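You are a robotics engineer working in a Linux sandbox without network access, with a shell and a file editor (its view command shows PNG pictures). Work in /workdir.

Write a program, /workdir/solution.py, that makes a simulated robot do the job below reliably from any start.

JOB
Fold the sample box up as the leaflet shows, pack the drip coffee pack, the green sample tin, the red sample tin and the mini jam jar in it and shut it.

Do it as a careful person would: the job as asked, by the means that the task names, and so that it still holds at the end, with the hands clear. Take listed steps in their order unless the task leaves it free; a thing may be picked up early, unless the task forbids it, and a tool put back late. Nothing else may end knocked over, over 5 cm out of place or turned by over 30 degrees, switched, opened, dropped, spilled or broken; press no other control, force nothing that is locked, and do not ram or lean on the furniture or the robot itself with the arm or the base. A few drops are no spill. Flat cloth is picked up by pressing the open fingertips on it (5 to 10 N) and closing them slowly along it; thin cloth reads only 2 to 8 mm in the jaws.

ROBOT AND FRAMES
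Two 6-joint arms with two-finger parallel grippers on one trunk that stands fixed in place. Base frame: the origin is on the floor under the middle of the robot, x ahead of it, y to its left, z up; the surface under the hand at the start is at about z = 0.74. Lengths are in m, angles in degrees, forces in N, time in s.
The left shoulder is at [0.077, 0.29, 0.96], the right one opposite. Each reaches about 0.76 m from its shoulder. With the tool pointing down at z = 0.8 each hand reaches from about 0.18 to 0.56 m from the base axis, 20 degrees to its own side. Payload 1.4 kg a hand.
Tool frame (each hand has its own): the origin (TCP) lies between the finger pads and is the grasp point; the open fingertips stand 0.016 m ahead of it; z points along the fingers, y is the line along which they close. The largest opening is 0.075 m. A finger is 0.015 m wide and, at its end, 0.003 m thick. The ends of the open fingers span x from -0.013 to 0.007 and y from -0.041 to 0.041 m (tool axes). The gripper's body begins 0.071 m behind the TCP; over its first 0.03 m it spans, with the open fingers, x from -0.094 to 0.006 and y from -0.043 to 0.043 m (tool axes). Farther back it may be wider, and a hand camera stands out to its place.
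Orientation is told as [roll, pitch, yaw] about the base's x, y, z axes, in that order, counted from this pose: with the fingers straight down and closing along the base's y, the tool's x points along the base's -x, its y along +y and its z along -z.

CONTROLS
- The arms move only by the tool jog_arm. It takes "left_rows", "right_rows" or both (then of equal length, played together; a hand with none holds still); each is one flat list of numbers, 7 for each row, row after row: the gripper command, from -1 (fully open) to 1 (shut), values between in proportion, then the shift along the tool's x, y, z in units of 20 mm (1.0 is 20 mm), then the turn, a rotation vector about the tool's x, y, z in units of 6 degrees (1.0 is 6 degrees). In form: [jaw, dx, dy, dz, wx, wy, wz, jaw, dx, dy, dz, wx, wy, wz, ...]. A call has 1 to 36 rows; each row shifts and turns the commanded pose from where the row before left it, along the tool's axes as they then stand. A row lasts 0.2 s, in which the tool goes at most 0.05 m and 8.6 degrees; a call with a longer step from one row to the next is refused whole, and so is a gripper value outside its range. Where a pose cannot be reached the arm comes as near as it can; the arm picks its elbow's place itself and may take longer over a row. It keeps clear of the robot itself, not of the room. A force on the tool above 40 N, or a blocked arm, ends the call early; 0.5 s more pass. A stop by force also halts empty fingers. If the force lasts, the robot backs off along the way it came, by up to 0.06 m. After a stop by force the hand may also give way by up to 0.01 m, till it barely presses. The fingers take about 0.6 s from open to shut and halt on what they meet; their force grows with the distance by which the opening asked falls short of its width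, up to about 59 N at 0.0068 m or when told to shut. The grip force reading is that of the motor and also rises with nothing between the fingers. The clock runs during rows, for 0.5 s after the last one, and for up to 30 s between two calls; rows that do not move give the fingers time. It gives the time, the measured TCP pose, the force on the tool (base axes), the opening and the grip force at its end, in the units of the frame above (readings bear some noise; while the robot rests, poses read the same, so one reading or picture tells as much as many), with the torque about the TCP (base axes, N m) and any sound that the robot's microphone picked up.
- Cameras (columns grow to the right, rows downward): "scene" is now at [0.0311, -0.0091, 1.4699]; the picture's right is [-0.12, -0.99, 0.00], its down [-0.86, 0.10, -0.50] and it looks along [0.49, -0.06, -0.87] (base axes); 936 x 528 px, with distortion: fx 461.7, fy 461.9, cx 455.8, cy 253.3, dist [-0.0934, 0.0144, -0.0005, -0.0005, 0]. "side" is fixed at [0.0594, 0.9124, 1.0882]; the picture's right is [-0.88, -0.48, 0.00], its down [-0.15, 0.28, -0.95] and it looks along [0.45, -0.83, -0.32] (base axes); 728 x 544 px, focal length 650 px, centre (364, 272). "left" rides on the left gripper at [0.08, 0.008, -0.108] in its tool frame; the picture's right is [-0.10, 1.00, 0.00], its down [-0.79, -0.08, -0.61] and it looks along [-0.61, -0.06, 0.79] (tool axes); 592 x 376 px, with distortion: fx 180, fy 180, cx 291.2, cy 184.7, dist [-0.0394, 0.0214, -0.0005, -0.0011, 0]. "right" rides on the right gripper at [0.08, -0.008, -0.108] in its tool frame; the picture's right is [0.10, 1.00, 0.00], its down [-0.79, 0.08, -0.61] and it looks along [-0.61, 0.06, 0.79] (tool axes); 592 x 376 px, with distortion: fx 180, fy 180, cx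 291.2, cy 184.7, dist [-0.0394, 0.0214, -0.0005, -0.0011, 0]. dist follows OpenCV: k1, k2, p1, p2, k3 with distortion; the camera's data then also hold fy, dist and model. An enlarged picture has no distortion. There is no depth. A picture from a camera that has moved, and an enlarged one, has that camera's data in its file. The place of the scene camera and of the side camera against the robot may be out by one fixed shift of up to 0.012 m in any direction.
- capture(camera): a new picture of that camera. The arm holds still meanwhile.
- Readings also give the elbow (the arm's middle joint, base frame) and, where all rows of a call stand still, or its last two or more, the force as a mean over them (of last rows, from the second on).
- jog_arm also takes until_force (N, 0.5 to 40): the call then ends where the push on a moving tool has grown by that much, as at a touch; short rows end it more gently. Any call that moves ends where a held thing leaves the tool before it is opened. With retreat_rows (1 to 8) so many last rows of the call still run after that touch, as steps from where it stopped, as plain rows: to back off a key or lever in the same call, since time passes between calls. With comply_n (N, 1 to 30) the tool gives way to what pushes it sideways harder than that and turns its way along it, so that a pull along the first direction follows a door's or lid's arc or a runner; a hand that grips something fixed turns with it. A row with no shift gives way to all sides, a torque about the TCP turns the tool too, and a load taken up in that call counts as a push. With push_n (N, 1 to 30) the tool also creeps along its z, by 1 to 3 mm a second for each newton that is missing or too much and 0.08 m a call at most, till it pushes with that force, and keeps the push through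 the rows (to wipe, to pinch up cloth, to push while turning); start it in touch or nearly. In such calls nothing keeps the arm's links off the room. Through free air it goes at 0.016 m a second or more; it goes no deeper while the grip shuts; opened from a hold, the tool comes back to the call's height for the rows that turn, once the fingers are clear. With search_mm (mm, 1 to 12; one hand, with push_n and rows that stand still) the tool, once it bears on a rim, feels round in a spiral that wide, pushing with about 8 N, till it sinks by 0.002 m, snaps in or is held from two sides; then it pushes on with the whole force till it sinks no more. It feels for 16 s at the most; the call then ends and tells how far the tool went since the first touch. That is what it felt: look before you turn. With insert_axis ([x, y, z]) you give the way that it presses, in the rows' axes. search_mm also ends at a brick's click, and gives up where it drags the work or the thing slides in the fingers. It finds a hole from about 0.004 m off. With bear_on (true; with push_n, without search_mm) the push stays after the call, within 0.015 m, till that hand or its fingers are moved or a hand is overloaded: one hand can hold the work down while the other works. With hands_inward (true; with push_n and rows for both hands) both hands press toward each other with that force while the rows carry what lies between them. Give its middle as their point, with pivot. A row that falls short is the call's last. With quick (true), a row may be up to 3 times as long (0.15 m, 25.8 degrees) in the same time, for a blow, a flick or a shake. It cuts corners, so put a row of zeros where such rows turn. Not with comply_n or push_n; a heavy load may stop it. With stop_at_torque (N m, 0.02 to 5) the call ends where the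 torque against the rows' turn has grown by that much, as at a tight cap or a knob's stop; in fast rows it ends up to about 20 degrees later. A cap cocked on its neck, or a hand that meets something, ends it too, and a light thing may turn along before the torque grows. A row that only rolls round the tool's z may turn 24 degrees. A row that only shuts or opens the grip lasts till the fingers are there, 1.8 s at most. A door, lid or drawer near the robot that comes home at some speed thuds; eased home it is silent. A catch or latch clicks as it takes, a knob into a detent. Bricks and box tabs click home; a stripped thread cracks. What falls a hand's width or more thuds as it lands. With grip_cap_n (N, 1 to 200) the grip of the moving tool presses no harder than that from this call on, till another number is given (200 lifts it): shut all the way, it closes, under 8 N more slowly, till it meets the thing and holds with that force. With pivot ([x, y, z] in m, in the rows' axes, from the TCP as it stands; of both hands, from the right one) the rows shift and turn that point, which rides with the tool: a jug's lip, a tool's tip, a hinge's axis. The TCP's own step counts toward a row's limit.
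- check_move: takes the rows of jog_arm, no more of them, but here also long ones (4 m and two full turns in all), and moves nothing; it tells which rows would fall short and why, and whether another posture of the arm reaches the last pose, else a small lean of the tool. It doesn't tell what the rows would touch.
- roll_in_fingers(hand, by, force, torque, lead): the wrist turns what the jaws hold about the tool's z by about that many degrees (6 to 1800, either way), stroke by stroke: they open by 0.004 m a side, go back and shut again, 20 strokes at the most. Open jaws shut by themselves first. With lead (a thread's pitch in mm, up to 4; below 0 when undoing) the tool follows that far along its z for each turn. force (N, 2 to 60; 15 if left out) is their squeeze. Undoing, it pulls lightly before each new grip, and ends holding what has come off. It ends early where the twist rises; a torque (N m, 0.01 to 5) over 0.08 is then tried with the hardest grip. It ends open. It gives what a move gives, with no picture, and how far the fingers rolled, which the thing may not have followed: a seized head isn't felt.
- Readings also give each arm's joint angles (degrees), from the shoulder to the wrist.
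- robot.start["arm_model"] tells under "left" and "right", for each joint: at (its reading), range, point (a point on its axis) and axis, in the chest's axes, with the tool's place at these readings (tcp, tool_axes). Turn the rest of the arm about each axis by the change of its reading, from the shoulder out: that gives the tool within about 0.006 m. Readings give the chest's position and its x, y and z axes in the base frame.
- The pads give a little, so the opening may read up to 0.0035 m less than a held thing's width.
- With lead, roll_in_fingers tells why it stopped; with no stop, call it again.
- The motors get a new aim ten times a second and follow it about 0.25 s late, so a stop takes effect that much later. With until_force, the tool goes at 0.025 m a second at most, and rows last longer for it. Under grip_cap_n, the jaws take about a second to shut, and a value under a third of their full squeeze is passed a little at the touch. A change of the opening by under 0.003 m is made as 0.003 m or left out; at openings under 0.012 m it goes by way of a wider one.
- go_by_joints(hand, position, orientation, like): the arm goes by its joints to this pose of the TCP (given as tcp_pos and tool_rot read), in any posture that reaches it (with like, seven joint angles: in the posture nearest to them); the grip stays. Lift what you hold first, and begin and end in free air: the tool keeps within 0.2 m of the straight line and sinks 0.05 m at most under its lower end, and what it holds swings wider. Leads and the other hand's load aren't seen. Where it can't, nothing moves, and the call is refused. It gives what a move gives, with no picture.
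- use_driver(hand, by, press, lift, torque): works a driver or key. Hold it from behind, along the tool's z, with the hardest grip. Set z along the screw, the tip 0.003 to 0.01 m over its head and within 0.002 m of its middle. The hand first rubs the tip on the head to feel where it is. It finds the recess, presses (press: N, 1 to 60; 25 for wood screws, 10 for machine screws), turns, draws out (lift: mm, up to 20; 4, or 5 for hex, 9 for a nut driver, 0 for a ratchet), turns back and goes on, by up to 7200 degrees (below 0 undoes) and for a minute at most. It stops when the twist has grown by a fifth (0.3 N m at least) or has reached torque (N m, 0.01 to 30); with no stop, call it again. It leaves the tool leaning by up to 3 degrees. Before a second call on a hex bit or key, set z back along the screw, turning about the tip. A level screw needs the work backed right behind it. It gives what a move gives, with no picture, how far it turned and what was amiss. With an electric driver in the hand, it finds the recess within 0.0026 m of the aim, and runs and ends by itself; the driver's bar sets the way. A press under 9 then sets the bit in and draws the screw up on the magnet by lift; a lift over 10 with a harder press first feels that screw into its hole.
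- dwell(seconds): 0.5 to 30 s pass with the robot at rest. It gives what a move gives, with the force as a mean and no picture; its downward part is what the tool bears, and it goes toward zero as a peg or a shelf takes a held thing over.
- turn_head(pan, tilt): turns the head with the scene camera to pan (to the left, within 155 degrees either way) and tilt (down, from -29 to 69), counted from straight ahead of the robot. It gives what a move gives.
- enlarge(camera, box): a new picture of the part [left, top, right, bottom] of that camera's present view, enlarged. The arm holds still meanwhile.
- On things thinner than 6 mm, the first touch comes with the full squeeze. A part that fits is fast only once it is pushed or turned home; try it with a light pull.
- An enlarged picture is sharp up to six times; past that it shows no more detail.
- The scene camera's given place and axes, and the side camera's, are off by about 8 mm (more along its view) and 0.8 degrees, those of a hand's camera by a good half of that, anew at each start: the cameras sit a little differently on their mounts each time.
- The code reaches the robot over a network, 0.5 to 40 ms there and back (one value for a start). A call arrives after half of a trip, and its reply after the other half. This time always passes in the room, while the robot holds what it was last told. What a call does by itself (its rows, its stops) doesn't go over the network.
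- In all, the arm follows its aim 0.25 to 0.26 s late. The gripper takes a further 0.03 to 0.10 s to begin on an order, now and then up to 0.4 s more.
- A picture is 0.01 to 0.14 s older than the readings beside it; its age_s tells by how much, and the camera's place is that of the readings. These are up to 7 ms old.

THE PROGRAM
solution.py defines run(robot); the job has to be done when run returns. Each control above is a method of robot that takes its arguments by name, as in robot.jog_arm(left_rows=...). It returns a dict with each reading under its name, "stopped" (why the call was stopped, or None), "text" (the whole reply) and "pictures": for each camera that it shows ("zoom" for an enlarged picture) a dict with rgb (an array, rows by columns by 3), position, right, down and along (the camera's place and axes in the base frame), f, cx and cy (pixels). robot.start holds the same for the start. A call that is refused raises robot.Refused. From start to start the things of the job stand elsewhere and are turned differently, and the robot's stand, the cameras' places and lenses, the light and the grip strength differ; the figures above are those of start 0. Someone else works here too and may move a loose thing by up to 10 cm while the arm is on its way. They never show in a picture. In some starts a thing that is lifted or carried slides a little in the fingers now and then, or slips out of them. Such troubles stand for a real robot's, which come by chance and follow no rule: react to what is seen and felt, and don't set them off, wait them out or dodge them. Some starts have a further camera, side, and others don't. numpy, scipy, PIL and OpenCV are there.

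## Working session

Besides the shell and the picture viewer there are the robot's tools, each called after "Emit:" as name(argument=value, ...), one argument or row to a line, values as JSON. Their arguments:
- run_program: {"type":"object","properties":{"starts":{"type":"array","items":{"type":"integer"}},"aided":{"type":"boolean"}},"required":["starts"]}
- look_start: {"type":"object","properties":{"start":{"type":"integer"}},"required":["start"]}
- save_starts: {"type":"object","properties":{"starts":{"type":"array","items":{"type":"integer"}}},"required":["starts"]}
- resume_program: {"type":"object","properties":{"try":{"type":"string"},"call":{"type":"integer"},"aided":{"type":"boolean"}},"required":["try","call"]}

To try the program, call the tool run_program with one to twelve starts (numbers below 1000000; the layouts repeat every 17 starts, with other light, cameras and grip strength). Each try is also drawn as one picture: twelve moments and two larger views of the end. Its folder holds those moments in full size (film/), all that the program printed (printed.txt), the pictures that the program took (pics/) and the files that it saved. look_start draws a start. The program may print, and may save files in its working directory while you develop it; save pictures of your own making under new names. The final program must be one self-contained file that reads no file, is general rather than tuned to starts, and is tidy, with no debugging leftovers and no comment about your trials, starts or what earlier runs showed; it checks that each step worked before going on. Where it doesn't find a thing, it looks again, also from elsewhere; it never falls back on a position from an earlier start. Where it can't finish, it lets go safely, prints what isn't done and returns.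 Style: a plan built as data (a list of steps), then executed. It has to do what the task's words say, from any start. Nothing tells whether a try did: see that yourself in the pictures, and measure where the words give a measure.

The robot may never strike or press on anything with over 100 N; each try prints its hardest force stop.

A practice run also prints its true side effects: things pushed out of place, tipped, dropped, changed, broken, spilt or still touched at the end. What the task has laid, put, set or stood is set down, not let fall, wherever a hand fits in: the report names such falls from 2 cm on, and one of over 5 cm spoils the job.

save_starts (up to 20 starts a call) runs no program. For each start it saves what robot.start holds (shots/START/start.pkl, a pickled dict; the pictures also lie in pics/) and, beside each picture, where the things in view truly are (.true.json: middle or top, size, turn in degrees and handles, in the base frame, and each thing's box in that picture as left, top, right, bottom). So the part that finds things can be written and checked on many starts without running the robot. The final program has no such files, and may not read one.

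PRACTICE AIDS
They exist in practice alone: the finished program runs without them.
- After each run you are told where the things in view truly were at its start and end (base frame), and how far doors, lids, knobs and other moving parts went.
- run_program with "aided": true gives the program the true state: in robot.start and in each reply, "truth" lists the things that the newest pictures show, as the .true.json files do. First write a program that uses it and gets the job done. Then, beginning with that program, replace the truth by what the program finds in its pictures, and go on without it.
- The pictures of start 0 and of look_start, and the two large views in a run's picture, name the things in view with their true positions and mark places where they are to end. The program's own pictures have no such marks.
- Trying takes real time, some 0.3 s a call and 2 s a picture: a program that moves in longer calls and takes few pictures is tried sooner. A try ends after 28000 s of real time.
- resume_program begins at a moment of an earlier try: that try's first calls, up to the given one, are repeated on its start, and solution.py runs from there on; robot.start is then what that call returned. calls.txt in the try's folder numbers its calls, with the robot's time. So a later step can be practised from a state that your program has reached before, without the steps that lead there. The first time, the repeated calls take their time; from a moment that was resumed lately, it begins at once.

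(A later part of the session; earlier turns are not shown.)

```bash
cd /workdir; wc src/*.py; cat src/a_model.py src/c_hand.py
```

```text
  246  1174  9399 src/a_model.py
  249  1763 14255 src/b_sight.py
  128   929  7139 src/b_things.py
  336  1874 16289 src/c_hand.py
  132   711  5991 src/d_job.py
  271  1385 12028 src/e_move.py
  155   944  7634 src/f_fold.py
  200  1134  9534 src/g_front.py
  217  1152  9788 src/h_lid.py
   50   255  2346 src/z_plan.py
 1984 11321 94403 total
"""Fold the sample box as its leaflet shows, pack the four samples and shut it.

The box is an articulated model that is fitted to the pictures before and after each
step.  The soft arms are first calibrated against the flat blank; they then press by
being commanded beyond the work, as far as the joints' stiffness asks for.

Box frame: origin in the middle of the base, x from the left to the right side wall,
y from the front wall to the lid.  Lengths are in m and angles in degrees unless noted.
"""
from contextlib import suppress
from dataclasses import dataclass, field, replace
from functools import partial

import cv2
import numpy as np
from scipy.ndimage import map_coordinates
from scipy.optimize import least_squares
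from scipy.spatial.transform import Rotation

X, Y, Z = np.eye(3)
NONE = np.zeros(3)
HANDS = ("left", "right")
TABLE = 0.74        # height of the table top
HALF = 0.0015       # half the card's thickness
TIP = 0.016         # from the TCP to the fingertips
OPEN = 0.075        # widest opening of the jaws


class Trouble(Exception):
    """A step cannot go on as planned."""


# --------------------------------------------------------------------------- geometry

def turn(axis, degrees):
    """Rotation matrix about a unit axis."""
    return cv2.Rodrigues(np.radians(degrees) * np.asarray(axis, float))[0]


def twist(vector):
    """Rotation matrix of a rotation vector in radians."""
    return cv2.Rodrigues(np.asarray(vector, float))[0]


def between(first, second):
    """Rotation vector (radians, axes of `first`) from one orientation to another."""
    return Rotation.from_matrix(first.T @ second).as_rotvec()


def tool(roll=0, pitch=0, yaw=0):
    """Tool axes for the robot's roll, pitch and yaw."""
    return turn(Z, yaw) @ turn(Y, pitch) @ turn(X, roll) @ np.diag([-1.0, 1, -1])


def angles_of(axes):
    return Rotation.from_matrix(axes @ np.diag([-1.0, 1, -1])).as_euler("xyz", degrees=True)


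def cos(degrees):
    return np.cos(np.radians(degrees))


def sin(degrees):
    return np.sin(np.radians(degrees))


def ray(degrees):
    return np.array([cos(degrees), sin(degrees)])


def unit(vectors):
    return vectors / (np.linalg.norm(vectors, axis=-1, keepdims=True) + 1e-12)


def dot(a, b):
    return (a * b).sum(-1)


# ---------------------------------------------------------------------------- the box

class Panel:
    """A convex piece of the flat blank, hinged to its parent (given in mm)."""

    def __init__(self, parent, hinge, outward, outline):
        self.parent = parent
        self.hinge = np.r_[hinge, 0] / 1000
        self.outward = np.r_[outward, 0.0]
        self.axis = np.cross(self.outward, Z)
        self.outline = np.c_[outline, np.zeros(len(outline))] / 1000
        self.middle = self.outline.mean(0)
        self.sides = np.roll(self.outline, -1, 0) - self.outline
        normals = unit(np.cross(self.sides, Z))
        self.normals = normals * np.sign(dot(normals, self.outline - self.middle))[:, None]
        self.limits = dot(self.normals, self.outline)

    def holds(self, points):
        """Which points of the flat blank lie on this panel."""
        return (points @ self.normals.T <= self.limits).all(-1)


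def blank():
    """The panels of the blank, parents first."""
    def across(parent, near, far, width, end=None):
        end = end or width
        return Panel(parent, (0, near), (0, np.sign(near)),
                     [(-width, near), (width, near), (end, far), (-end, far)])

    panels = {"base": Panel(None, (0, 0), (0, 1), [(-86.5, -79), (86.5, -79), (86.5, 79), (-86.5, 79)]),
              "front wall": across("base", -79, -129.4, 88),
              "wall top": across("front wall", -129.4, -136, 84.4),
              "inner wall": across("wall top", -136, -183.3, 84.4, 81.1),
              "back wall": across("base", 79, 129.5, 88),
              "lid": across("back wall", 129.5, 277.8, 82.6),
              "flap": across("lid", 277.8, 319.5, 77, 65.5)}
    wall = np.array([(86.5, -76), (137, -76), (137, 76), (86.5, 76)])
    ear = np.array([(90, 76), (135.1, 76), (135.1, 114.2), (125.3, 134.3), (90, 134.3)])
    wing = np.array([(81.5, 136.3), (90.2, 138), (99, 143), (106.4, 151.9), (115.1, 165),
                     (124.2, 181.7), (124.2, 254.6), (81.5, 271)])
    for side, s in (("right", 1), ("left", -1)):
        panels[side + " wall"] = Panel("base", (86.5 * s, 0), (s, 0), wall * (s, 1))
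        panels[side + " wing"] = Panel("lid", (81.5 * s, 205), (s, 0), wing * (s, 1))
        for end, e in (("back", 1), ("front", -1)):
            panels[f"{side} {end} ear"] = Panel(side + " wall", (112 * s, 76 * e), (0, e), ear * (s, e))
    return panels


PANELS = blank()
NAMES = list(PANELS)


def carried_by(name):
    """The panel and all that hang from it."""
    return [name] + [n for child, p in PANELS.items() if p.parent == name for n in carried_by(child)]


def length_of(name):
    """How far a panel, with all that hang from it, reaches out from its crease."""
    panel = PANELS[name]
    return max(((PANELS[n].outline - panel.hinge) @ panel.outward).max() for n in carried_by(name))


def rim_points(step=0.005):
    """Points along every panel's outline: panel index, place, outward normal."""
    index, places, normals = [], [], []
    for i, panel in enumerate(PANELS.values()):
        for corner, side, normal in zip(panel.outline, panel.sides, panel.normals):
            length = np.linalg.norm(side)
            for s in np.linspace(0.004, length - 0.004, int(length / step)) * (length > 0.009):
                index.append(i)
                places.append(corner + side * s / length)
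                normals.append(normal)
    return np.array(index), np.array(places), np.array(normals)


def face_points(step=0.01):
    """Points spread over every panel's face: panel index, place."""
    grid = np.stack(np.meshgrid(np.arange(-0.135, 0.14, step), np.arange(-0.185, 0.32, step), [0.0]), -1)
    grid = grid.reshape(-1, 3)
    inner = [grid[(grid @ p.normals.T < p.limits - 0.004).all(1)] for p in PANELS.values()]
    return np.repeat(np.arange(len(inner)), [len(g) for g in inner]), np.vstack(inner)


RIM = rim_points()
FACES = face_points()


class Box:
    """Where the box lies and how far each crease is folded."""

    def __init__(self, place, yaw, angle=None):
        self.centre = np.r_[place[:2], TABLE + HALF]
        self.yaw = yaw
        self.angle = dict(angle or dict.fromkeys(NAMES, 0.0))

    def copy(self):
        return Box(self.centre, self.yaw, self.angle)

    @property
    def axes(self):
        return turn(Z, self.yaw)

    def near(self, other, distance, degrees):
        return np.linalg.norm(self.centre - other.centre) < distance and abs(self.yaw - other.yaw) < degrees

    def at(self, x, y, z=0.0):
        return self.centre + self.axes @ [x, y, z]

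    def of(self, points):
        return (points - self.centre) @ self.axes

    def contains(self, point):
        return np.abs(self.of(point)[:2]).max() < 0.08

    def frames(self):
        """Rotation and shift of each panel, from the flat blank to the base frame."""
        found = {"base": (self.axes, self.centre)}
        for name in NAMES[1:]:
            panel = PANELS[name]
            axes, shift = found[panel.parent]
            fold = turn(panel.axis, self.angle[name])
            found[name] = axes @ fold, shift + axes @ (panel.hinge - fold @ panel.hinge)
        return np.array([f[0] for f in found.values()]), np.array([f[1] for f in found.values()])

    def outlines(self):
        return [p.outline @ axes.T + shift for p, axes, shift in zip(PANELS.values(), *self.frames())]


def first_hit(frames, eye, points, skip):
    """For the rays from `eye` through `points`: how far behind each point the nearest
    panel other than `skip` lies (inf for none), and that panel's index."""
    rays = points - eye
    far = np.linalg.norm(rays, axis=1)
    depth = np.full((len(NAMES), len(points)), np.inf)
    for i, (panel, axes, shift) in enumerate(zip(PANELS.values(), *frames)):
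        start, way = (eye - shift) @ axes, rays @ axes
        share = -start[2] / np.where(np.abs(way[:, 2]) < 1e-9, 1e-9, way[:, 2])
        hit = (share > 0) & (skip != i) & panel.holds(start + share[:, None] * way)
        depth[i, hit] = (share[hit] - 1) * far[hit]
    return depth.min(0), depth.argmin(0)



class Plane:
    """The upright plane across a crease: u runs outward from the crease, z upward."""

    def __init__(self, box, name, along=0.0):
        panel = PANELS[name]
        self.origin = box.at(*(panel.hinge + along * np.abs(panel.axis)))
        self.out = box.axes @ panel.outward
        self.outer = int(panel.outward.sum())     # the finger on the outer side
        if name == "right wall" and box.yaw < -42:  # beyond the wrist's range the hand turns round
            self.outer = -self.outer

    def way(self, u, z):
        return u * self.out + z * Z

    def at(self, u, z):
        return self.origin + self.way(u, z)

    def of(self, point):
        return np.array([self.out, Z]) @ (point - self.origin)

    def axes(self, roll, lean=0):
        """Tool axes for closing in the plane; roll lifts the outer finger, lean tips the hand sideways."""
        across = self.outer * self.out
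        return turn(np.cross(self.out, Z), roll) @ np.c_[np.cross(Z, across), across, -Z] @ turn(Y, lean)

# --------------------------------------------------------------------------- the arms

JOINTS = [0, 1, 3, 4, 5, 6]                             # the third reading is a dummy
STIFFNESS = np.array([80, 80, 80, 10, 10, 10.0])        # of the joint servos, N m / rad
FLEX = np.array([0.03, 0.03, 0.03, 0.55, 0.55, 0.55])   # unseen by the encoders, degrees / N m
MASSES = np.array([1.47, 0.98, 0.47, 0.4, 0.75])        # links and gripper, kg
SPARE = np.array([2, 2, 18, 2, 2, 2])                   # of each joint's range, degrees
DECK = (0.185, 0.865)                                   # the hands stay ahead of or above the robot's deck
BULK = np.array([(0.08, 0, -0.108)] + [(x, y, -0.071) for x in (0.006, -0.094) for y in (-0.043, 0.043)])


@dataclass
class Aim:
    """Where a fingertip is to be and what it is to exert there.

    `finger` is -1 or 1 for the finger on that side of the tool's y, 0 for between them.
    `squeeze` asks the jaws for that much less than `width`."""
    tip: np.ndarray
    axes: np.ndarray
    width: float = OPEN
    finger: int = 0
    force: np.ndarray = field(default_factory=NONE.copy)
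    torque: np.ndarray = field(default_factory=NONE.copy)
    squeeze: float = 0.0
    rows: int = 1

    @property
    def tcp(self):
        return self.tip - self.axes @ [0, self.finger * self.width / 2, TIP]

    @property
    def jaw(self):
        return float(np.clip(1 - 2 * (self.width - self.squeeze) / OPEN, -1, 1))

    def but(self, **changes):
        return replace(self, **changes)

    def near(self, other):
        return np.linalg.norm(self.tip - other.tip) < 0.03 and np.linalg.norm(between(self.axes, other.axes)) < 0.5

    def raised(self, height):
        """The same pose higher up, and exerting nothing."""
        return Aim(self.tip + height * Z, self.axes, self.width, self.finger, squeeze=self.squeeze)


class Arm:
    """Kinematics of one arm, with the errors that calibration finds."""

    def __init__(self, start, name):
        model = start["arm_model"][name]
        self.home, self.range = np.array(model["at"])[JOINTS], np.array(model["range"])[JOINTS]
        self.points = np.array(model["point"])[JOINTS] + start["chest position"]
        self.spindles = unit(np.array(model["axis"])[JOINTS])
        self.tcp = np.array(model["tcp"]) + start["chest position"]
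        self.tool = Rotation.from_matrix(np.array(model["tool_axes"]).T).as_matrix()
        self.offsets, self.shift = np.zeros(6), np.zeros(3)

    def forward(self, joints):
        """TCP, tool axes, and a point on and the direction of each joint's axis."""
        axes, shift, points, spindles = np.eye(3), np.zeros(3), [], []
        for point, spindle, angle in zip(self.points, self.spindles, joints - self.home):
            points.append(axes @ point + shift)
            spindles.append(axes @ spindle)
            rotation = turn(spindle, angle)
            axes, shift = axes @ rotation, shift + axes @ (point - rotation @ point)
        return axes @ self.tcp + shift, axes @ self.tool, np.array(points), np.array(spindles)

    def inverse(self, tcp, axes, joints):
        """Joint angles near the given ones for a pose, and by how far they miss it."""
        for _ in range(60):
            place, now, points, spindles = self.forward(joints)
            error = np.r_[tcp - place, 0.2 * now @ between(now, axes)]
            if np.linalg.norm(error) < 5e-5:
                break
            jacobian = np.r_[np.cross(spindles, place - points).T, 0.2 * spindles.T]
            step = np.degrees(np.linalg.solve(jacobian.T @ jacobian + 2e-5 * np.eye(6), jacobian.T @ error))
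            joints = np.clip(joints + step * min(1, 25 / np.abs(step).max()), *self.range.T)
        return joints, np.linalg.norm(error)

    def loads(self, joints, aim=None):
        """Torques on the joints from the arm's weight, and those that an aim's push needs."""
        tcp, axes, points, spindles = self.forward(joints)
        centres = np.array([(points[1] + points[2]) / 2, (points[2] + points[3]) / 2, points[4], points[5],
                            tcp + axes @ [-0.03, 0, -0.09]])
        beyond = np.arange(5) >= np.arange(6)[:, None] - 1
        weight = -9.81 * (np.cross(spindles[:, None], centres - points[:, None])[..., 2] * beyond) @ MASSES
        if aim is None:
            return weight, np.zeros(6)
        contact = tcp + axes @ [0, aim.finger * aim.width / 2, TIP]
        return weight, np.cross(spindles, contact - points) @ aim.force + spindles @ aim.torque

    def command(self, aim, joints):
        """Joint command for an aim, the true joint angles there, and the miss."""
        joints, miss = self.inverse(aim.tcp - self.shift, aim.axes, joints)
        weight, push = self.loads(joints, aim)
        return joints - self.offsets - FLEX * (weight - push) + np.degrees(push / STIFFNESS), joints, miss

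    def true_pose(self, joints, aim=None):
        weight, push = self.loads(joints, aim)
        tcp, axes, _, _ = self.forward(joints + self.offsets + FLEX * (weight - push))
        return tcp + self.shift, axes


class Hand:
    """Moves one arm by aims and takes its camera's pictures."""

    def __init__(self, link, name):
        self.link, self.name = link, name
        self.arm = Arm(link.state, name)
        self.mount = np.zeros(6)
        self.table = None
        self.aim = None
        self.trim = np.zeros(6)
        self.target = self.reading
        self.adrift = True

    @property
    def reading(self):
        return np.array(self.link.state[self.name + "_tcp_pos"]), tool(*self.link.state[self.name + "_tool_rot"])

    @property
    def joints(self):
        return np.array(self.link.state[self.name + "_joint angles"])[JOINTS]

    @property
    def width(self):
        return min(self.link.state[self.name + "_opening"], OPEN)

    @property
    def axes(self):
        return self.arm.true_pose(self.joints, self.aim)[1]

    def tip(self, finger=0):
        tcp, axes = self.arm.true_pose(self.joints, self.aim)
        return tcp + axes @ [0, finger * self.width / 2, TIP]

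    def here(self, **changes):
        """An aim at the present pose."""
        return Aim(self.tip(), self.axes, self.width).but(**changes)

    def solve(self, aim, joints=None):
        """Joint command and true joint angles for an aim, or None where it is out of reach."""
        for seed in (self.joints if joints is None else joints, np.array([0, 60, 60, 40, 90, 0.0])):
            command, found, miss = self.arm.command(aim, seed)
            if miss < 0.003:
                return command, found
        return None

    def can(self, *aims):
        """Whether the arm has room for these aims, within its joints' range and clear of its deck."""
        for aim in aims:
            x, _, z = (aim.tcp + BULK @ aim.axes.T).T
            solved = None if ((x < DECK[0]) & (z < DECK[1])).any() else self.solve(aim)
            if solved is None or (np.abs(solved[0] - self.arm.range.mean(1)) > np.ptp(self.arm.range, axis=1) / 2 - SPARE).any():
                return False
        return True

    def drawn_in(self, aim):
        """An aim in free air, moved toward the shoulder if it lies too far out."""
        inward = unit((self.arm.points[0] - aim.tip) * [1, 1, 0])
        nearer = (aim.but(tip=aim.tip + pull * inward) for pull in np.arange(0, 0.1, 0.012))
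        return next(filter(self.can, nearer), aim)

    def bearable(self, aim, limit=0.09):
        """The aim with no more force than a command within `limit` of it gives."""
        solved = self.solve(aim)
        lead = np.linalg.norm(self.arm.forward(solved[0])[0] - self.arm.forward(solved[1] - self.arm.offsets)[0]) if solved else 0
        share = limit / max(lead, limit)
        return aim.but(force=share * aim.force, torque=share * aim.torque)

    def move(self, *aims, step=0.03, swing=7, rest=1, grip=None):
        """Go through the aims in straight lines; tells whether the arm ran to the end."""
        rows, joints, (tcp, axes) = [], self.joints, self.target
        for aim in aims:
            solved = self.solve(aim, joints)
            if solved is None:
                raise Trouble(f"the {self.name} hand cannot reach {aim.tip.round(3).tolist()}")
            joints = solved[1]
            goal, goal_axes, _, _ = self.arm.forward(solved[0] + self.trim)
            spin = between(axes, goal_axes)
            count = max(aim.rows, int(np.ceil(max(np.linalg.norm(goal - tcp) / step,
                                                  np.degrees(np.linalg.norm(spin)) / swing))))
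            for _ in range(count):
                rows.append([aim.jaw, *(axes.T @ (goal - tcp) / count / 0.02), *(np.degrees(spin) / count / 6)])
                axes = axes @ twist(spin / count)
            tcp = goal
        rows += [[aims[-1].jaw] + [0] * 6] * rest
        self.aim, self.target = aims[-1], (tcp, axes)
        options = {} if grip is None else {"grip_cap_n": grip}
        for first in range(0, len(rows), 36):
            flat = [float(value) for row in rows[first:first + 36] for value in row]
            reply = self.link.call("jog_arm", **{self.name + "_rows": flat}, **options)
            if reply["stopped"] or any("out of reach" in key for key in reply):
                self.aim, self.target, self.adrift = self.aim.raised(0), self.reading, True
                self.trim = np.zeros(6)
                return False
        return True

    def insist(self, *aims, **options):
        """Move, and after a stop go on to the last aim."""
        return self.move(*aims, **options) or self.move(aims[-1], **options)

    def swing_to(self, aim):
        """Go by the joints through free air; the grip stays."""
        solved = self.solve(aim)
        if solved is None:
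            raise Trouble(f"the {self.name} hand cannot reach {aim.tip.round(3).tolist()}")
        tcp, axes, _, _ = self.arm.forward(solved[0])
        self.trim = np.zeros(6)
        try:
            reply = self.link.call("go_by_joints", hand=self.name, position=tcp.tolist(),
                                   orientation=angles_of(axes).tolist(), like=np.insert(solved[0], 2, 0).tolist())
        except self.link.robot.Refused:
            self.insist(aim)
            return
        self.aim, self.adrift = aim, bool(reply["stopped"])
        self.target = self.reading if self.adrift else (tcp, axes)

    def rise(self, height):
        """Go straight up, if the fingertips are lower than this above the table."""
        self.trim = np.zeros(6)
        lack = TABLE + height - min(self.tip(-1)[2], self.tip(1)[2])
        for share in (1, 0.8, 0.6):
            aim = self.here(tip=self.tip() + share * lack * Z)
            if lack > 0.006 and self.solve(aim):
                self.insist(aim, rest=0)
                return

    def let_go(self, height=0.07):
        """Stop pressing and go straight up."""
        self.insist(self.aim.raised(0), self.aim.raised(0.03), self.drawn_in(self.aim.raised(height)), rest=0)

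    def travel(self, aim, height=0.085):
        """Go to an aim in free air, over the box."""
        if not aim.near(self.here(tip=np.r_[self.tip(aim.finger)[:2], aim.tip[2]])):
            self.rise(height)
            self.swing_to(self.drawn_in(aim.raised(max(0, TABLE + height - aim.tip[2]))))
        elif self.adrift:
            self.swing_to(self.here())
        self.trim = np.zeros(6)
        self.insist(aim)

    def follow(self, aims, offset=NONE, tolerance=0.004, most=0.03, tries=3, grip=None):
        """Go through aims under load, carrying along an offset that makes up for the arm's lag."""
        for aim in aims:
            for _ in range(tries):
                self.insist(aim.but(tip=aim.tip + offset), rest=0, step=0.02, grip=grip)
                error = aim.tip - self.tip(aim.finger)
                offset = np.clip(offset + 0.85 * error, -most, most)
                if np.linalg.norm(error) < tolerance:
                    break
        return offset

    def settle(self, tolerance=0.002):
        """Trim the joint command until the arm stands at its aim in spite of friction."""
        for _ in range(3):
            if np.linalg.norm(self.arm.true_pose(self.joints, self.aim)[0] - self.aim.tcp) < tolerance:
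                break
            self.trim = self.trim + 0.7 * (self.solve(self.aim)[0] - self.joints)
            self.move(self.aim.but(rows=1))

    def camera_pose(self, joints, mounted, aim=None):
        """True place and axes of the camera, from its nominal pose in the tool frame."""
        tcp, axes = self.arm.true_pose(joints, aim)
        return tcp + axes @ (mounted[0] + self.mount[:3]), axes @ twist(self.mount[3:]) @ mounted[1]

    def parts(self, tcp, axes):
        """Corner points of the two fingers and of the body's front at a pose."""
        finger = np.array([(7, 0, 16), (-13, 0, 16), (7, 3, 16), (7, 16, -25), (7, 21, -52), (7, 0, -60),
                           (-60, 0, -35), (-80, 0, -70)]) / 1000 + self.width / 2 * Y
        body = np.array([(7, 42, -56), (10, 40, -82), (10, 30, -125)]) / 1000
        return [tcp + part @ axes.T for part in (finger, finger * [1, -1, 1], np.r_[body, body * [1, -1, 1]])]

    def solids(self):
        """Corner points of solids that cover the whole arm."""
        tcp, axes = self.arm.true_pose(self.joints, self.aim)
        _, _, joints, spindles = self.arm.forward(self.joints + self.arm.offsets)
        _, shoulder, elbow, pitch, yaw, _ = joints + self.arm.shift
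        crook = elbow + 0.3 * turn(spindles[2], -60) @ (pitch - elbow)
        wrist, camera = tcp + np.array([(0, 0, -0.11), BULK[0]]) @ axes.T
        limbs = [(shoulder, elbow, 0.05), (elbow, crook, 0.05), (crook, pitch, 0.04), (pitch, yaw, 0.055),
                 (yaw, wrist, 0.045), (wrist, camera, 0.022)]
        ball = unit(np.stack(np.meshgrid(*[(-1, 0, 1)] * 3), -1).reshape(-1, 3))
        rail = np.stack(np.meshgrid((-0.045, 0.02), (-0.066, 0.066), (-0.06, -0.1)), -1).reshape(-1, 3)
        return self.parts(tcp, axes) + [tcp + rail @ axes.T] + [np.r_[a + r * ball, b + r * ball] for a, b, r in limbs]

    def look(self, hidden=()):
        """A picture of the hand's camera, with the gripper and the `hidden` solids left out."""
        view = View(self.link.picture(self.name), self.table)
        tcp, axes = self.reading
        for part in self.parts(tcp, axes):
            view.hide(part)
        view.joints, view.mounted = self.joints, (axes.T @ (view.eye - tcp), axes.T @ view.axes)
        view.eye, view.axes = self.camera_pose(view.joints, view.mounted, self.aim)
        for part in hidden:
            view.hide(part)
        self.table = view.classify().table
        return view

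    def calibrate(self, views):
        """Find the joint offsets, the base's shift and the camera's mount from fitted views."""
        spread = np.r_[[3.0] * 6, 0.015, 0.015, 0.005, [0.005] * 3, [0.01] * 3]

        def misfit(values):
            self.arm.offsets, self.arm.shift, self.mount = np.split(values * spread, [6, 9])
            errors = []
            for view in views:
                eye, axes = self.camera_pose(view.joints, view.mounted)
                tip = view.mounted[1].T @ (TIP * Z - view.mounted[0])
                errors += [(view.eye + view.axes @ tip - eye - axes @ tip) / 0.001, between(axes, view.axes) / 0.005]
            return np.r_[np.ravel(errors), values]

        start = np.r_[self.arm.offsets, self.arm.shift, self.mount] / spread
        errors = misfit(least_squares(misfit, start, loss="soft_l1").x)[:-len(spread)]
        return 0.001 * np.linalg.norm(errors.reshape(-1, 2, 3)[:, 0], axis=1)


class Link:
    """The robot's newest readings, and the clicks that it has heard."""

    def __init__(self, robot):
        self.robot, self.state, self.clicks = robot, dict(robot.start), 0

    def call(self, control, **arguments):
        reply = getattr(self.robot, control)(**arguments)
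        self.state.update(reply)
        self.clicks += sum(line.count("click") for line in reply["text"].split("\n") if line.startswith("heard"))
        return reply

    def picture(self, camera):
        return self.robot.capture(camera=camera)["pictures"][camera]

    def wait(self, seconds):
        self.call("dwell", seconds=seconds)
```

```bash
cd /workdir; cat src/d_job.py src/e_move.py
```

```text
# ------------------------------------------------------------------ looking at the work

class Job:
    """The robot, and what is known about the things before it."""

    def __init__(self, robot):
        self.link = Link(robot)
        self.left, self.right = self.hands = [Hand(self.link, name) for name in HANDS]
        self.box = Box((0.4, 0.15), 0)
        self.samples = samples()
        self.head_error = (NONE, NONE)
        self.table = self.room = self.pan = self.station = None

    def park(self, hand, wide=False):
        """Take a hand out of the other's way or, if `wide`, out of the scene camera's too."""
        side = 1 if hand is self.left else -1
        place = (0.25, 0.46 * side, 0.96) if wide else (0.27, 0.15 + 0.33 * side, 0.92)
        if np.linalg.norm(hand.tip() - place) > 0.04:
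            hand.rise(0.12)
            hand.swing_to(Aim(np.array(place), tool(), hand.width))

    def clear_hands(self):
        """Stop pressing, let go, draw the fingers back and take both hands away."""
        for hand in self.hands:
            with suppress(Trouble, self.link.robot.Refused):
                hand.trim = np.zeros(6)
                free = hand.here(width=min(OPEN, hand.width + 0.02), rows=4)
                hand.insist(free, hand.drawn_in(free.but(tip=free.tip - 0.04 * free.axes[:, 2] + 0.02 * Z)))
            with suppress(Trouble, self.link.robot.Refused):
                self.park(hand, wide=True)

    def overview(self):
        """A picture of the scene camera, whose own error is taken out."""
        view = View(self.link.picture("scene"), self.table)
        view.nudge(*self.head_error)
        view.sway = (0.004, 0.2)
        for solid in self.left.solids() + self.right.solids():
            view.hide(solid, 2)
        self.table = view.classify().table
        return view

    def look(self, hand):
        """A picture of one hand's camera, with the other hand left out."""
        return hand.look((self.right if hand is self.left else self.left).solids())

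    def stand_back(self):
        """A picture of the scene camera with both hands out of its way."""
        for hand in self.hands:
            self.park(hand, wide=True)
        return self.overview()

    def watch(self, hand, pose, unsure=()):
        """Bring a hand to the aim `pose(box)` and measure the box and the `unsure` creases from there."""
        for attempt in range(4):
            aim = pose(self.box)
            hand.travel(hand.drawn_in(aim.raised(0.02 * (attempt % 2))))
            found = fit_box([self.overview(), self.look(hand)], self.box, unsure)
            if found:
                self.box = found
                if aim.near(pose(found)):
                    return
            elif attempt:
                self.park(hand, wide=True)
                self.box = fit_box([self.overview()], self.box, unsure) or self.box
        raise Trouble("the box is lost from sight")


def find_blank(job):
    """Find the flat blank; its place in the scene picture fixes the common frame."""
    for job.pan in (8, 25, -8):
        job.link.call("turn_head", pan=job.pan, tilt=62)
        view = job.stand_back()
        eye, axes = view.eye, view.axes
        search_box(view, job.box, range(-180, 180, 4))
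        view.sway = (0.008, 0.8)
        (share,), (count,) = refine([view], job.box, (11, 7, 3, 3))
        if share > 0.7 and count > 120:
            job.head_error = (view.eye - eye, axes @ between(axes, view.axes))
            job.room = Room(view)
            return
    raise Trouble("the flat box is not to be seen")


def calibrate(job, side):
    """Calibrate one arm by pictures of the flat blank from several postures."""
    hand = getattr(job, side)
    y = job.box.centre[1]
    if hand is job.left:
        y = np.clip(y, 0.08, 0.25)
        poses = [(0.40, y + 0.05, tool(0, -10, 0)), (0.39, y + 0.12, tool(30, -15, 0)),
                 (0.39, y - 0.04, tool(-35, -15, 0)), (0.37, y + 0.12, tool(0, -10, 80)),
                 (0.36, y, turn(Y, 25) @ tool(0, -10, -90)), (0.44, y + 0.08, turn(Y, -30) @ tool(0, 0, -90)),
                 (0.38, y + 0.15, tool(0, -5, -60))]
    else:
        y = np.clip(y - 0.13, -0.1, 0.08)
        poses = [(0.39, y, tool(0, -20, 15)), (0.38, y, turn(X, 45) @ tool(0, -28, 0)),
                 (0.37, y - 0.05, turn(X, -15) @ tool(0, -22, 0)), (0.36, y + 0.04, tool(0, -35, 90)),
                 (0.34, y, turn(Y, -20) @ tool(0, -25, 90)), (0.36, y - 0.03, tool(10, -10, -45)),
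                 (0.40, y, tool(20, -25, 45))]
    seen, good = [], []
    hand.arm.offsets, hand.arm.shift, hand.mount = np.zeros(6), np.zeros(3), np.zeros(6)
    for x, y, axes in poses:
        aim = Aim(np.array([x, y, TABLE + 0.115]), axes, 0.04)
        if not hand.can(aim):
            continue
        hand.swing_to(aim)
        hand.move(aim)
        seen.append(hand.look())
        good = [view for view in seen if place_camera(hand, view, job.box, len(good))]
        if good:
            errors = hand.calibrate(good)
    found = fit_box([job.stand_back()], job.box, ())
    if found and not found.near(job.box, 0.005, 1.5):
        job.box = found
        raise Trouble("the blank has been moved")
    if len(good) < 4 or np.median(errors) > 0.003:
        raise Trouble(f"the {side} arm could not be calibrated")


def place_camera(hand, view, box, known):
    """Fit a view's camera to the blank, from the pose that `known` earlier views foretell."""
    doubt = 4.0 if known < 2 else 1.5
    view.sway, tries = (0.004 * doubt, doubt), []
    for spin in np.radians(doubt) * np.vstack([NONE, np.eye(3), -np.eye(3)]):
        view.eye, view.axes = hand.camera_pose(view.joints, view.mounted)
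        view.nudge(NONE, spin)
        (share,), (count,) = refine([view], box.copy(), (34, 22, 14, 8, 4, 2, 2), slide=1e-5)
        tries.append((count, share, view.eye, view.axes))
    count, share, view.eye, view.axes = max(tries, key=lambda t: t[0])
    return share > 0.7 and count > 50



# ---------------------------------------------------------------------- moving the box

def blend(first, second, share):
    return Box(first.centre + share * (second.centre - first.centre), first.yaw + share * (second.yaw - first.yaw), first.angle)


def swept(stops):
    """Corners of the box all along a way through these stops."""
    return np.vstack([np.vstack(blend(a, b, share).outlines())
                      for a, b in zip(stops, stops[1:]) for share in np.linspace(0, 1, 9)])


def work_pose(job, ideal, far_side, near_side, turning=4):
    """The pose nearest to the ideal (x, y, yaw) in which the points `far_side` are clear
    of the leaflet, `near_side` is not too close to the left shoulder and the right front
    corner not too far from the right one."""
    def misfit(change):
        pose = ideal + change * scale
        box = Box(pose, pose[2])
        room = job.room.read(job.room.from_leaflet, [box.at(*point) for point in far_side])
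        stretch = np.linalg.norm((box.at(0.107, -0.126) - job.right.arm.points[0])[:2]) * (turning > 1)
        lack = np.r_[0.012 - room, 0.318 - box.at(*near_side)[0], stretch - 0.553]
        return np.r_[change, np.maximum(lack, 0) / 0.002]

    scale = np.array([0.01, 0.02, turning])
    pose = ideal + scale * least_squares(misfit, np.full(3, 0.1), diff_step=0.01).x
    return Box(pose, pose[2], job.box.angle)


def way_to(job, goal):
    """Stops on the way to a goal that keep the box off the leaflet."""
    def room(stops):
        return min(job.room.read(job.room.from_leaflet, swept(stops)).min(), 0.008)

    ways = [[job.box, blend(job.box, goal, 0.5), goal] for _ in range(4)]
    for k, way in enumerate(ways):
        way[1].centre[0] -= 0.02 * k
    return max(ways, key=room)


def grip_axes(job):
    """How the left hand stands on the box to move it, in the box's axes."""
    return job.box.axes.T @ Plane(job.box, "right wall").axes(0)


def shift_box(job, goal, press=17):
    """Slide the flat blank to a goal under the left hand's fingertips; this cannot turn it."""
    hand = job.left

    def on_base(box, force=NONE):
        return Aim(box.at(0, 0.01, HALF), box.axes @ grip_axes(job), force=force)

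    for _ in range(6):
        job.watch(hand, lambda box: on_base(box).raised(0.08))
        goal.yaw = job.box.yaw
        if job.box.near(goal, 0.015, 1):
            return
        drag = press * (0.55 * unit(goal.centre - job.box.centre) - Z)
        hand.insist(on_base(job.box).raised(0.008), on_base(job.box, -press * Z).but(rows=3))
        hand.move(*[hand.bearable(on_base(box, drag)) for box in way_to(job, goal)], step=0.015, rest=2)
        hand.insist(hand.here(width=OPEN, force=-press * Z))
        reached = hand.here(width=OPEN)
        hand.insist(reached, reached.raised(0.03), rest=0)
        job.box = Box(reached.tip - goal.axes @ [0, 0.01, 0], goal.yaw, job.box.angle)
    raise Trouble("the blank does not slide into place")


def steer_box(job, goal):
    """Bring the box to a goal, holding it by its right wall."""
    hand = job.left

    def astride(box, width=0.04, **more):
        return Aim(Plane(box, "right wall").at(0.002, 0.028), box.axes @ grip_axes(job), width, **more)

    for attempt in range(7):
        job.watch(hand, lambda box: astride(box).raised(0.05))
        if job.box.near(goal, 0.006 + 0.001 * attempt, 2 + 0.4 * attempt):
            return
        goal.angle = job.box.angle
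        hand.insist(astride(job.box))
        hand.insist(astride(job.box, 0.003, squeeze=OPEN, rows=3), rest=5, grip=18)
        hand.insist(*[astride(box, 0.003, squeeze=OPEN).raised(0.002) for box in way_to(job, goal)[1:]], step=0.015, swing=4)
        hand.settle(0.003)
        hand.insist(astride(goal, rows=4), astride(goal).raised(0.04), rest=0)
        job.box = goal.copy()
    raise Trouble("the box does not move into place")


def bring_back(job):
    """If the box has strayed from its station, put it back there; tells whether it had."""
    flat = job.box.angle["right wall"] < 60
    if job.box.near(job.station, *((0.045, 180) if flat else (0.014, 5))) or job.box.angle["back wall"] + job.box.angle["lid"] > 15:
        return False
    (shift_box if flat else steer_box)(job, job.station)
    return True


def folding_pose(job, yaw=0, turning=4):
    """Where the walls are folded."""
    corners = [(0.15, 0), (0.14, 0.134), (0.14, -0.134), (0.085, -0.185), (0.124, 0.255), (0.066, 0.32)]
    return work_pose(job, (0.41, 0.15, yaw), corners, (-0.0865, 0), turning)


def first_pose(job):
    """Where the blank can be slid without turning."""
    return folding_pose(job, job.box.yaw, 0.01)


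def move_box(job, pose):
    job.station = pose(job)
    (shift_box if job.box.angle["right wall"] < 60 else steer_box)(job, job.station)


# ------------------------------------------------------------------ moving the samples

LEANS = (0, -10, -20, -30, -38)     # of the hand as it takes a sample


def find_samples(job, wanted=None):
    """Find samples with the scene camera, turning the head if need be."""
    missing = list(wanted or job.samples)
    for attempt in range(3):
        if attempt:
            job.link.call("turn_head", pan=job.pan - (20 if attempt == 1 else 0), tilt=62)
        view = job.stand_back()
        missing = [sample for sample in missing if not spot_sample(view, sample, job.room)]
        if not missing and attempt != 1:
            return
    raise Trouble(f"the {missing[0].name} is not to be seen")


def grasp(place, yaw, lean, width):
    """The aim that has the finger pads about a sample."""
    axes = tool(0, lean, yaw)
    return Aim(place + 0.011 * Z + 0.008 * axes[:, 2] * [1, 1, 0], axes, width)


def choose_grasp(job, sample, put, leans):
    """Yaw and lean for taking a sample such that `put(yaw, lean)` can follow, or None."""
    others = [other for other in job.samples if other is not sample]
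    yaws = range(-60, 121, 15) if sample.round else [(sample.yaw + 90) % 180 - 90 + k for k in (-180, 0, 180)]
    choices = []
    for yaw in yaws:
        for lean in leans:
            aim = grasp(sample.place, yaw, lean, OPEN)
            fingers = aim.tip + np.array([(x, y, 0) for x in (0.007, -0.015, -0.035) for y in (-0.045, 0.045)]) @ aim.axes.T
            camera = aim.tcp + aim.axes @ BULK[0]
            gaps = [min(other.gap(fingers).min(), max(other.gap(camera) - 0.025, camera[2] - TABLE - 0.06)) for other in others]
            turning = np.degrees(np.linalg.norm(between(aim.axes, put(yaw, lean).axes)))
            choices.append((abs(lean) / 10 + abs(yaw - 30) / 90 + turning / 90 + max(0, 0.012 - min(gaps)) / 0.003, yaw, lean))
    for _, yaw, lean in sorted(choices):
        aims = [grasp(sample.place, yaw, lean, OPEN), put(yaw, lean)]
        aims += [aim.but(tip=aim.tip + 0.008 * (X + Y)) for aim in aims]
        if abs(yaw) < 150 and job.right.can(*aims, *[aim.raised(0.08) for aim in aims]):
            return yaw, lean
    return None


def sight_sample(job, sample, reach):
    """Measure a sample's place with the right hand's camera; tells whether it was near the expected."""
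    view, expected = job.look(job.right), sample.place
    if fit_sample(view, sample, reach) < 0.75:
        if not spot_sample(view, sample, job.room):
            find_samples(job, [sample])
        return False
    return np.linalg.norm(sample.place - expected) < reach


def holds(hand, sample):
    return abs(hand.width - sample.size[1] + 0.002) < 0.007


def take(job, sample, put, leans):
    """Grip a sample; returns the yaw and lean of the grip."""
    hand = job.right
    for _ in range(6):
        choice = choose_grasp(job, sample, put, leans)
        if choice is None:
            return None
        yaw, lean = choice
        turned = yaw - sample.yaw
        hand.travel(grasp(sample.place, yaw, lean, OPEN).raised(0.07))
        if not sight_sample(job, sample, 0.024):
            continue
        hand.insist(grasp(sample.place, sample.yaw + turned, lean, OPEN).raised(0.032))
        if not sight_sample(job, sample, 0.008):
            continue
        aim = grasp(sample.place, sample.yaw + turned, lean, sample.size[1] + 0.012 if job.box.contains(sample.place) else OPEN)
        hand.insist(aim.raised(0.028))
        hand.settle(0.003)
        hand.insist(aim, step=0.015)
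        if hand.tip()[2] < aim.tip[2] + 0.012:
            hand.settle(0.003)
            hand.move(aim.but(width=sample.size[1], squeeze=OPEN, rows=3), rest=6, grip=sample.grip)
            if holds(hand, sample):
                return sample.yaw + turned, lean
        hand.insist(aim.but(rows=3), aim.raised(0.07))
    raise Trouble(f"the {sample.name} cannot be gripped")


def carry(job, sample, put, leans, height):
    """Take a sample and set it down at the aim `put(yaw, lean)`, or back if that gets out of reach."""
    hand = job.right
    choice = take(job, sample, put, leans)
    if choice is None:
        return
    taken, target = grasp(sample.place, *choice, OPEN), put(*choice)
    offset = (hand.tip() - taken.tip) @ hand.axes[:, 0]
    start, hand.trim = hand.aim, np.zeros(6)

    def goal():
        return target.but(tip=target.tip + offset * target.axes[:, 0] * [1, 1, 0], width=start.width, squeeze=OPEN)

    hand.insist(hand.drawn_in(start.raised(height)), hand.drawn_in(goal().raised(height)), step=0.025)
    if holds(hand, sample) and job.box.contains(target.tip):
        job.box = fit_box([job.overview(), job.look(hand)], job.box, ()) or job.box
        target = put(*choice)
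        if not (hand.solve(goal()) and hand.solve(goal().raised(height))):
            target = taken
        hand.insist(goal().raised(height))
    if holds(hand, sample):
        hand.settle()
        hand.move(goal().raised(0.008), step=0.015)
    if not holds(hand, sample):
        hand.insist(hand.drawn_in(hand.here(tip=hand.aim.tip + 0.02 * Z, width=OPEN)))
        find_samples(job, [sample])
        return
    hand.settle()
    hand.insist(goal().but(force=-3 * Z, rows=3))
    free = hand.here(width=start.width + 0.008, rows=4)
    hand.trim = np.zeros(6)
    hand.insist(free, free.raised(0.02).but(rows=3), hand.drawn_in(free.raised(0.07)), step=0.02)
    sample.place = target.tip - 0.011 * Z - 0.008 * free.axes[:, 2] * [1, 1, 0]
    sample.yaw += angles_of(target.axes)[2] - choice[0]


def clear_work_place(job):
    """Set aside the samples that stand where the blank and the hands have to go, or too far off."""
    pose = folding_pose(job)
    way = swept(way_to(job, first_pose(job)) + [pose])

    def clear(sample, place):
        x, y, _ = pose.of(place)
        return ((y < -0.36 - sample.radius or x > 0.17 + sample.radius)
                and np.linalg.norm((way - place)[:, :2], axis=1).min() > sample.radius + 0.035
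                and np.linalg.norm(place[:2] - job.right.arm.points[0, :2]) < 0.51)

    def cost(sample, place):
        gap = min(other.gap(place) for other in job.samples if other is not sample) - sample.radius
        edge = job.room.read(job.room.from_rim, [place])[0] - sample.radius
        return max(0, 0.035 - gap) / 0.003 + max(0, 0.03 - edge) / 0.002 + np.linalg.norm(place - sample.place) / 0.2

    for _ in range(10):
        waiting = [sample for sample in job.samples if not clear(sample, sample.place)]
        if not waiting:
            job.park(job.right)
            return
        sample = min(waiting, key=lambda s: s.place[0] + s.place[1])
        spots = [spot for spot in table_grid((0.29, 0.56), (-0.44, -0.15), 0.01).reshape(-1, 3) if clear(sample, spot + 0.012 * (X + Y))]
        for spot in sorted(spots, key=partial(cost, sample))[:60:6]:
            def put(yaw, lean):
                return grasp(spot, yaw if sample.round else 0, lean, OPEN)

            if choose_grasp(job, sample, put, LEANS):
                carry(job, sample, put, LEANS, 0.045)
                break
        else:
            raise Trouble(f"the {sample.name} cannot be set aside")
    raise Trouble("the work place does not get clear")
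```

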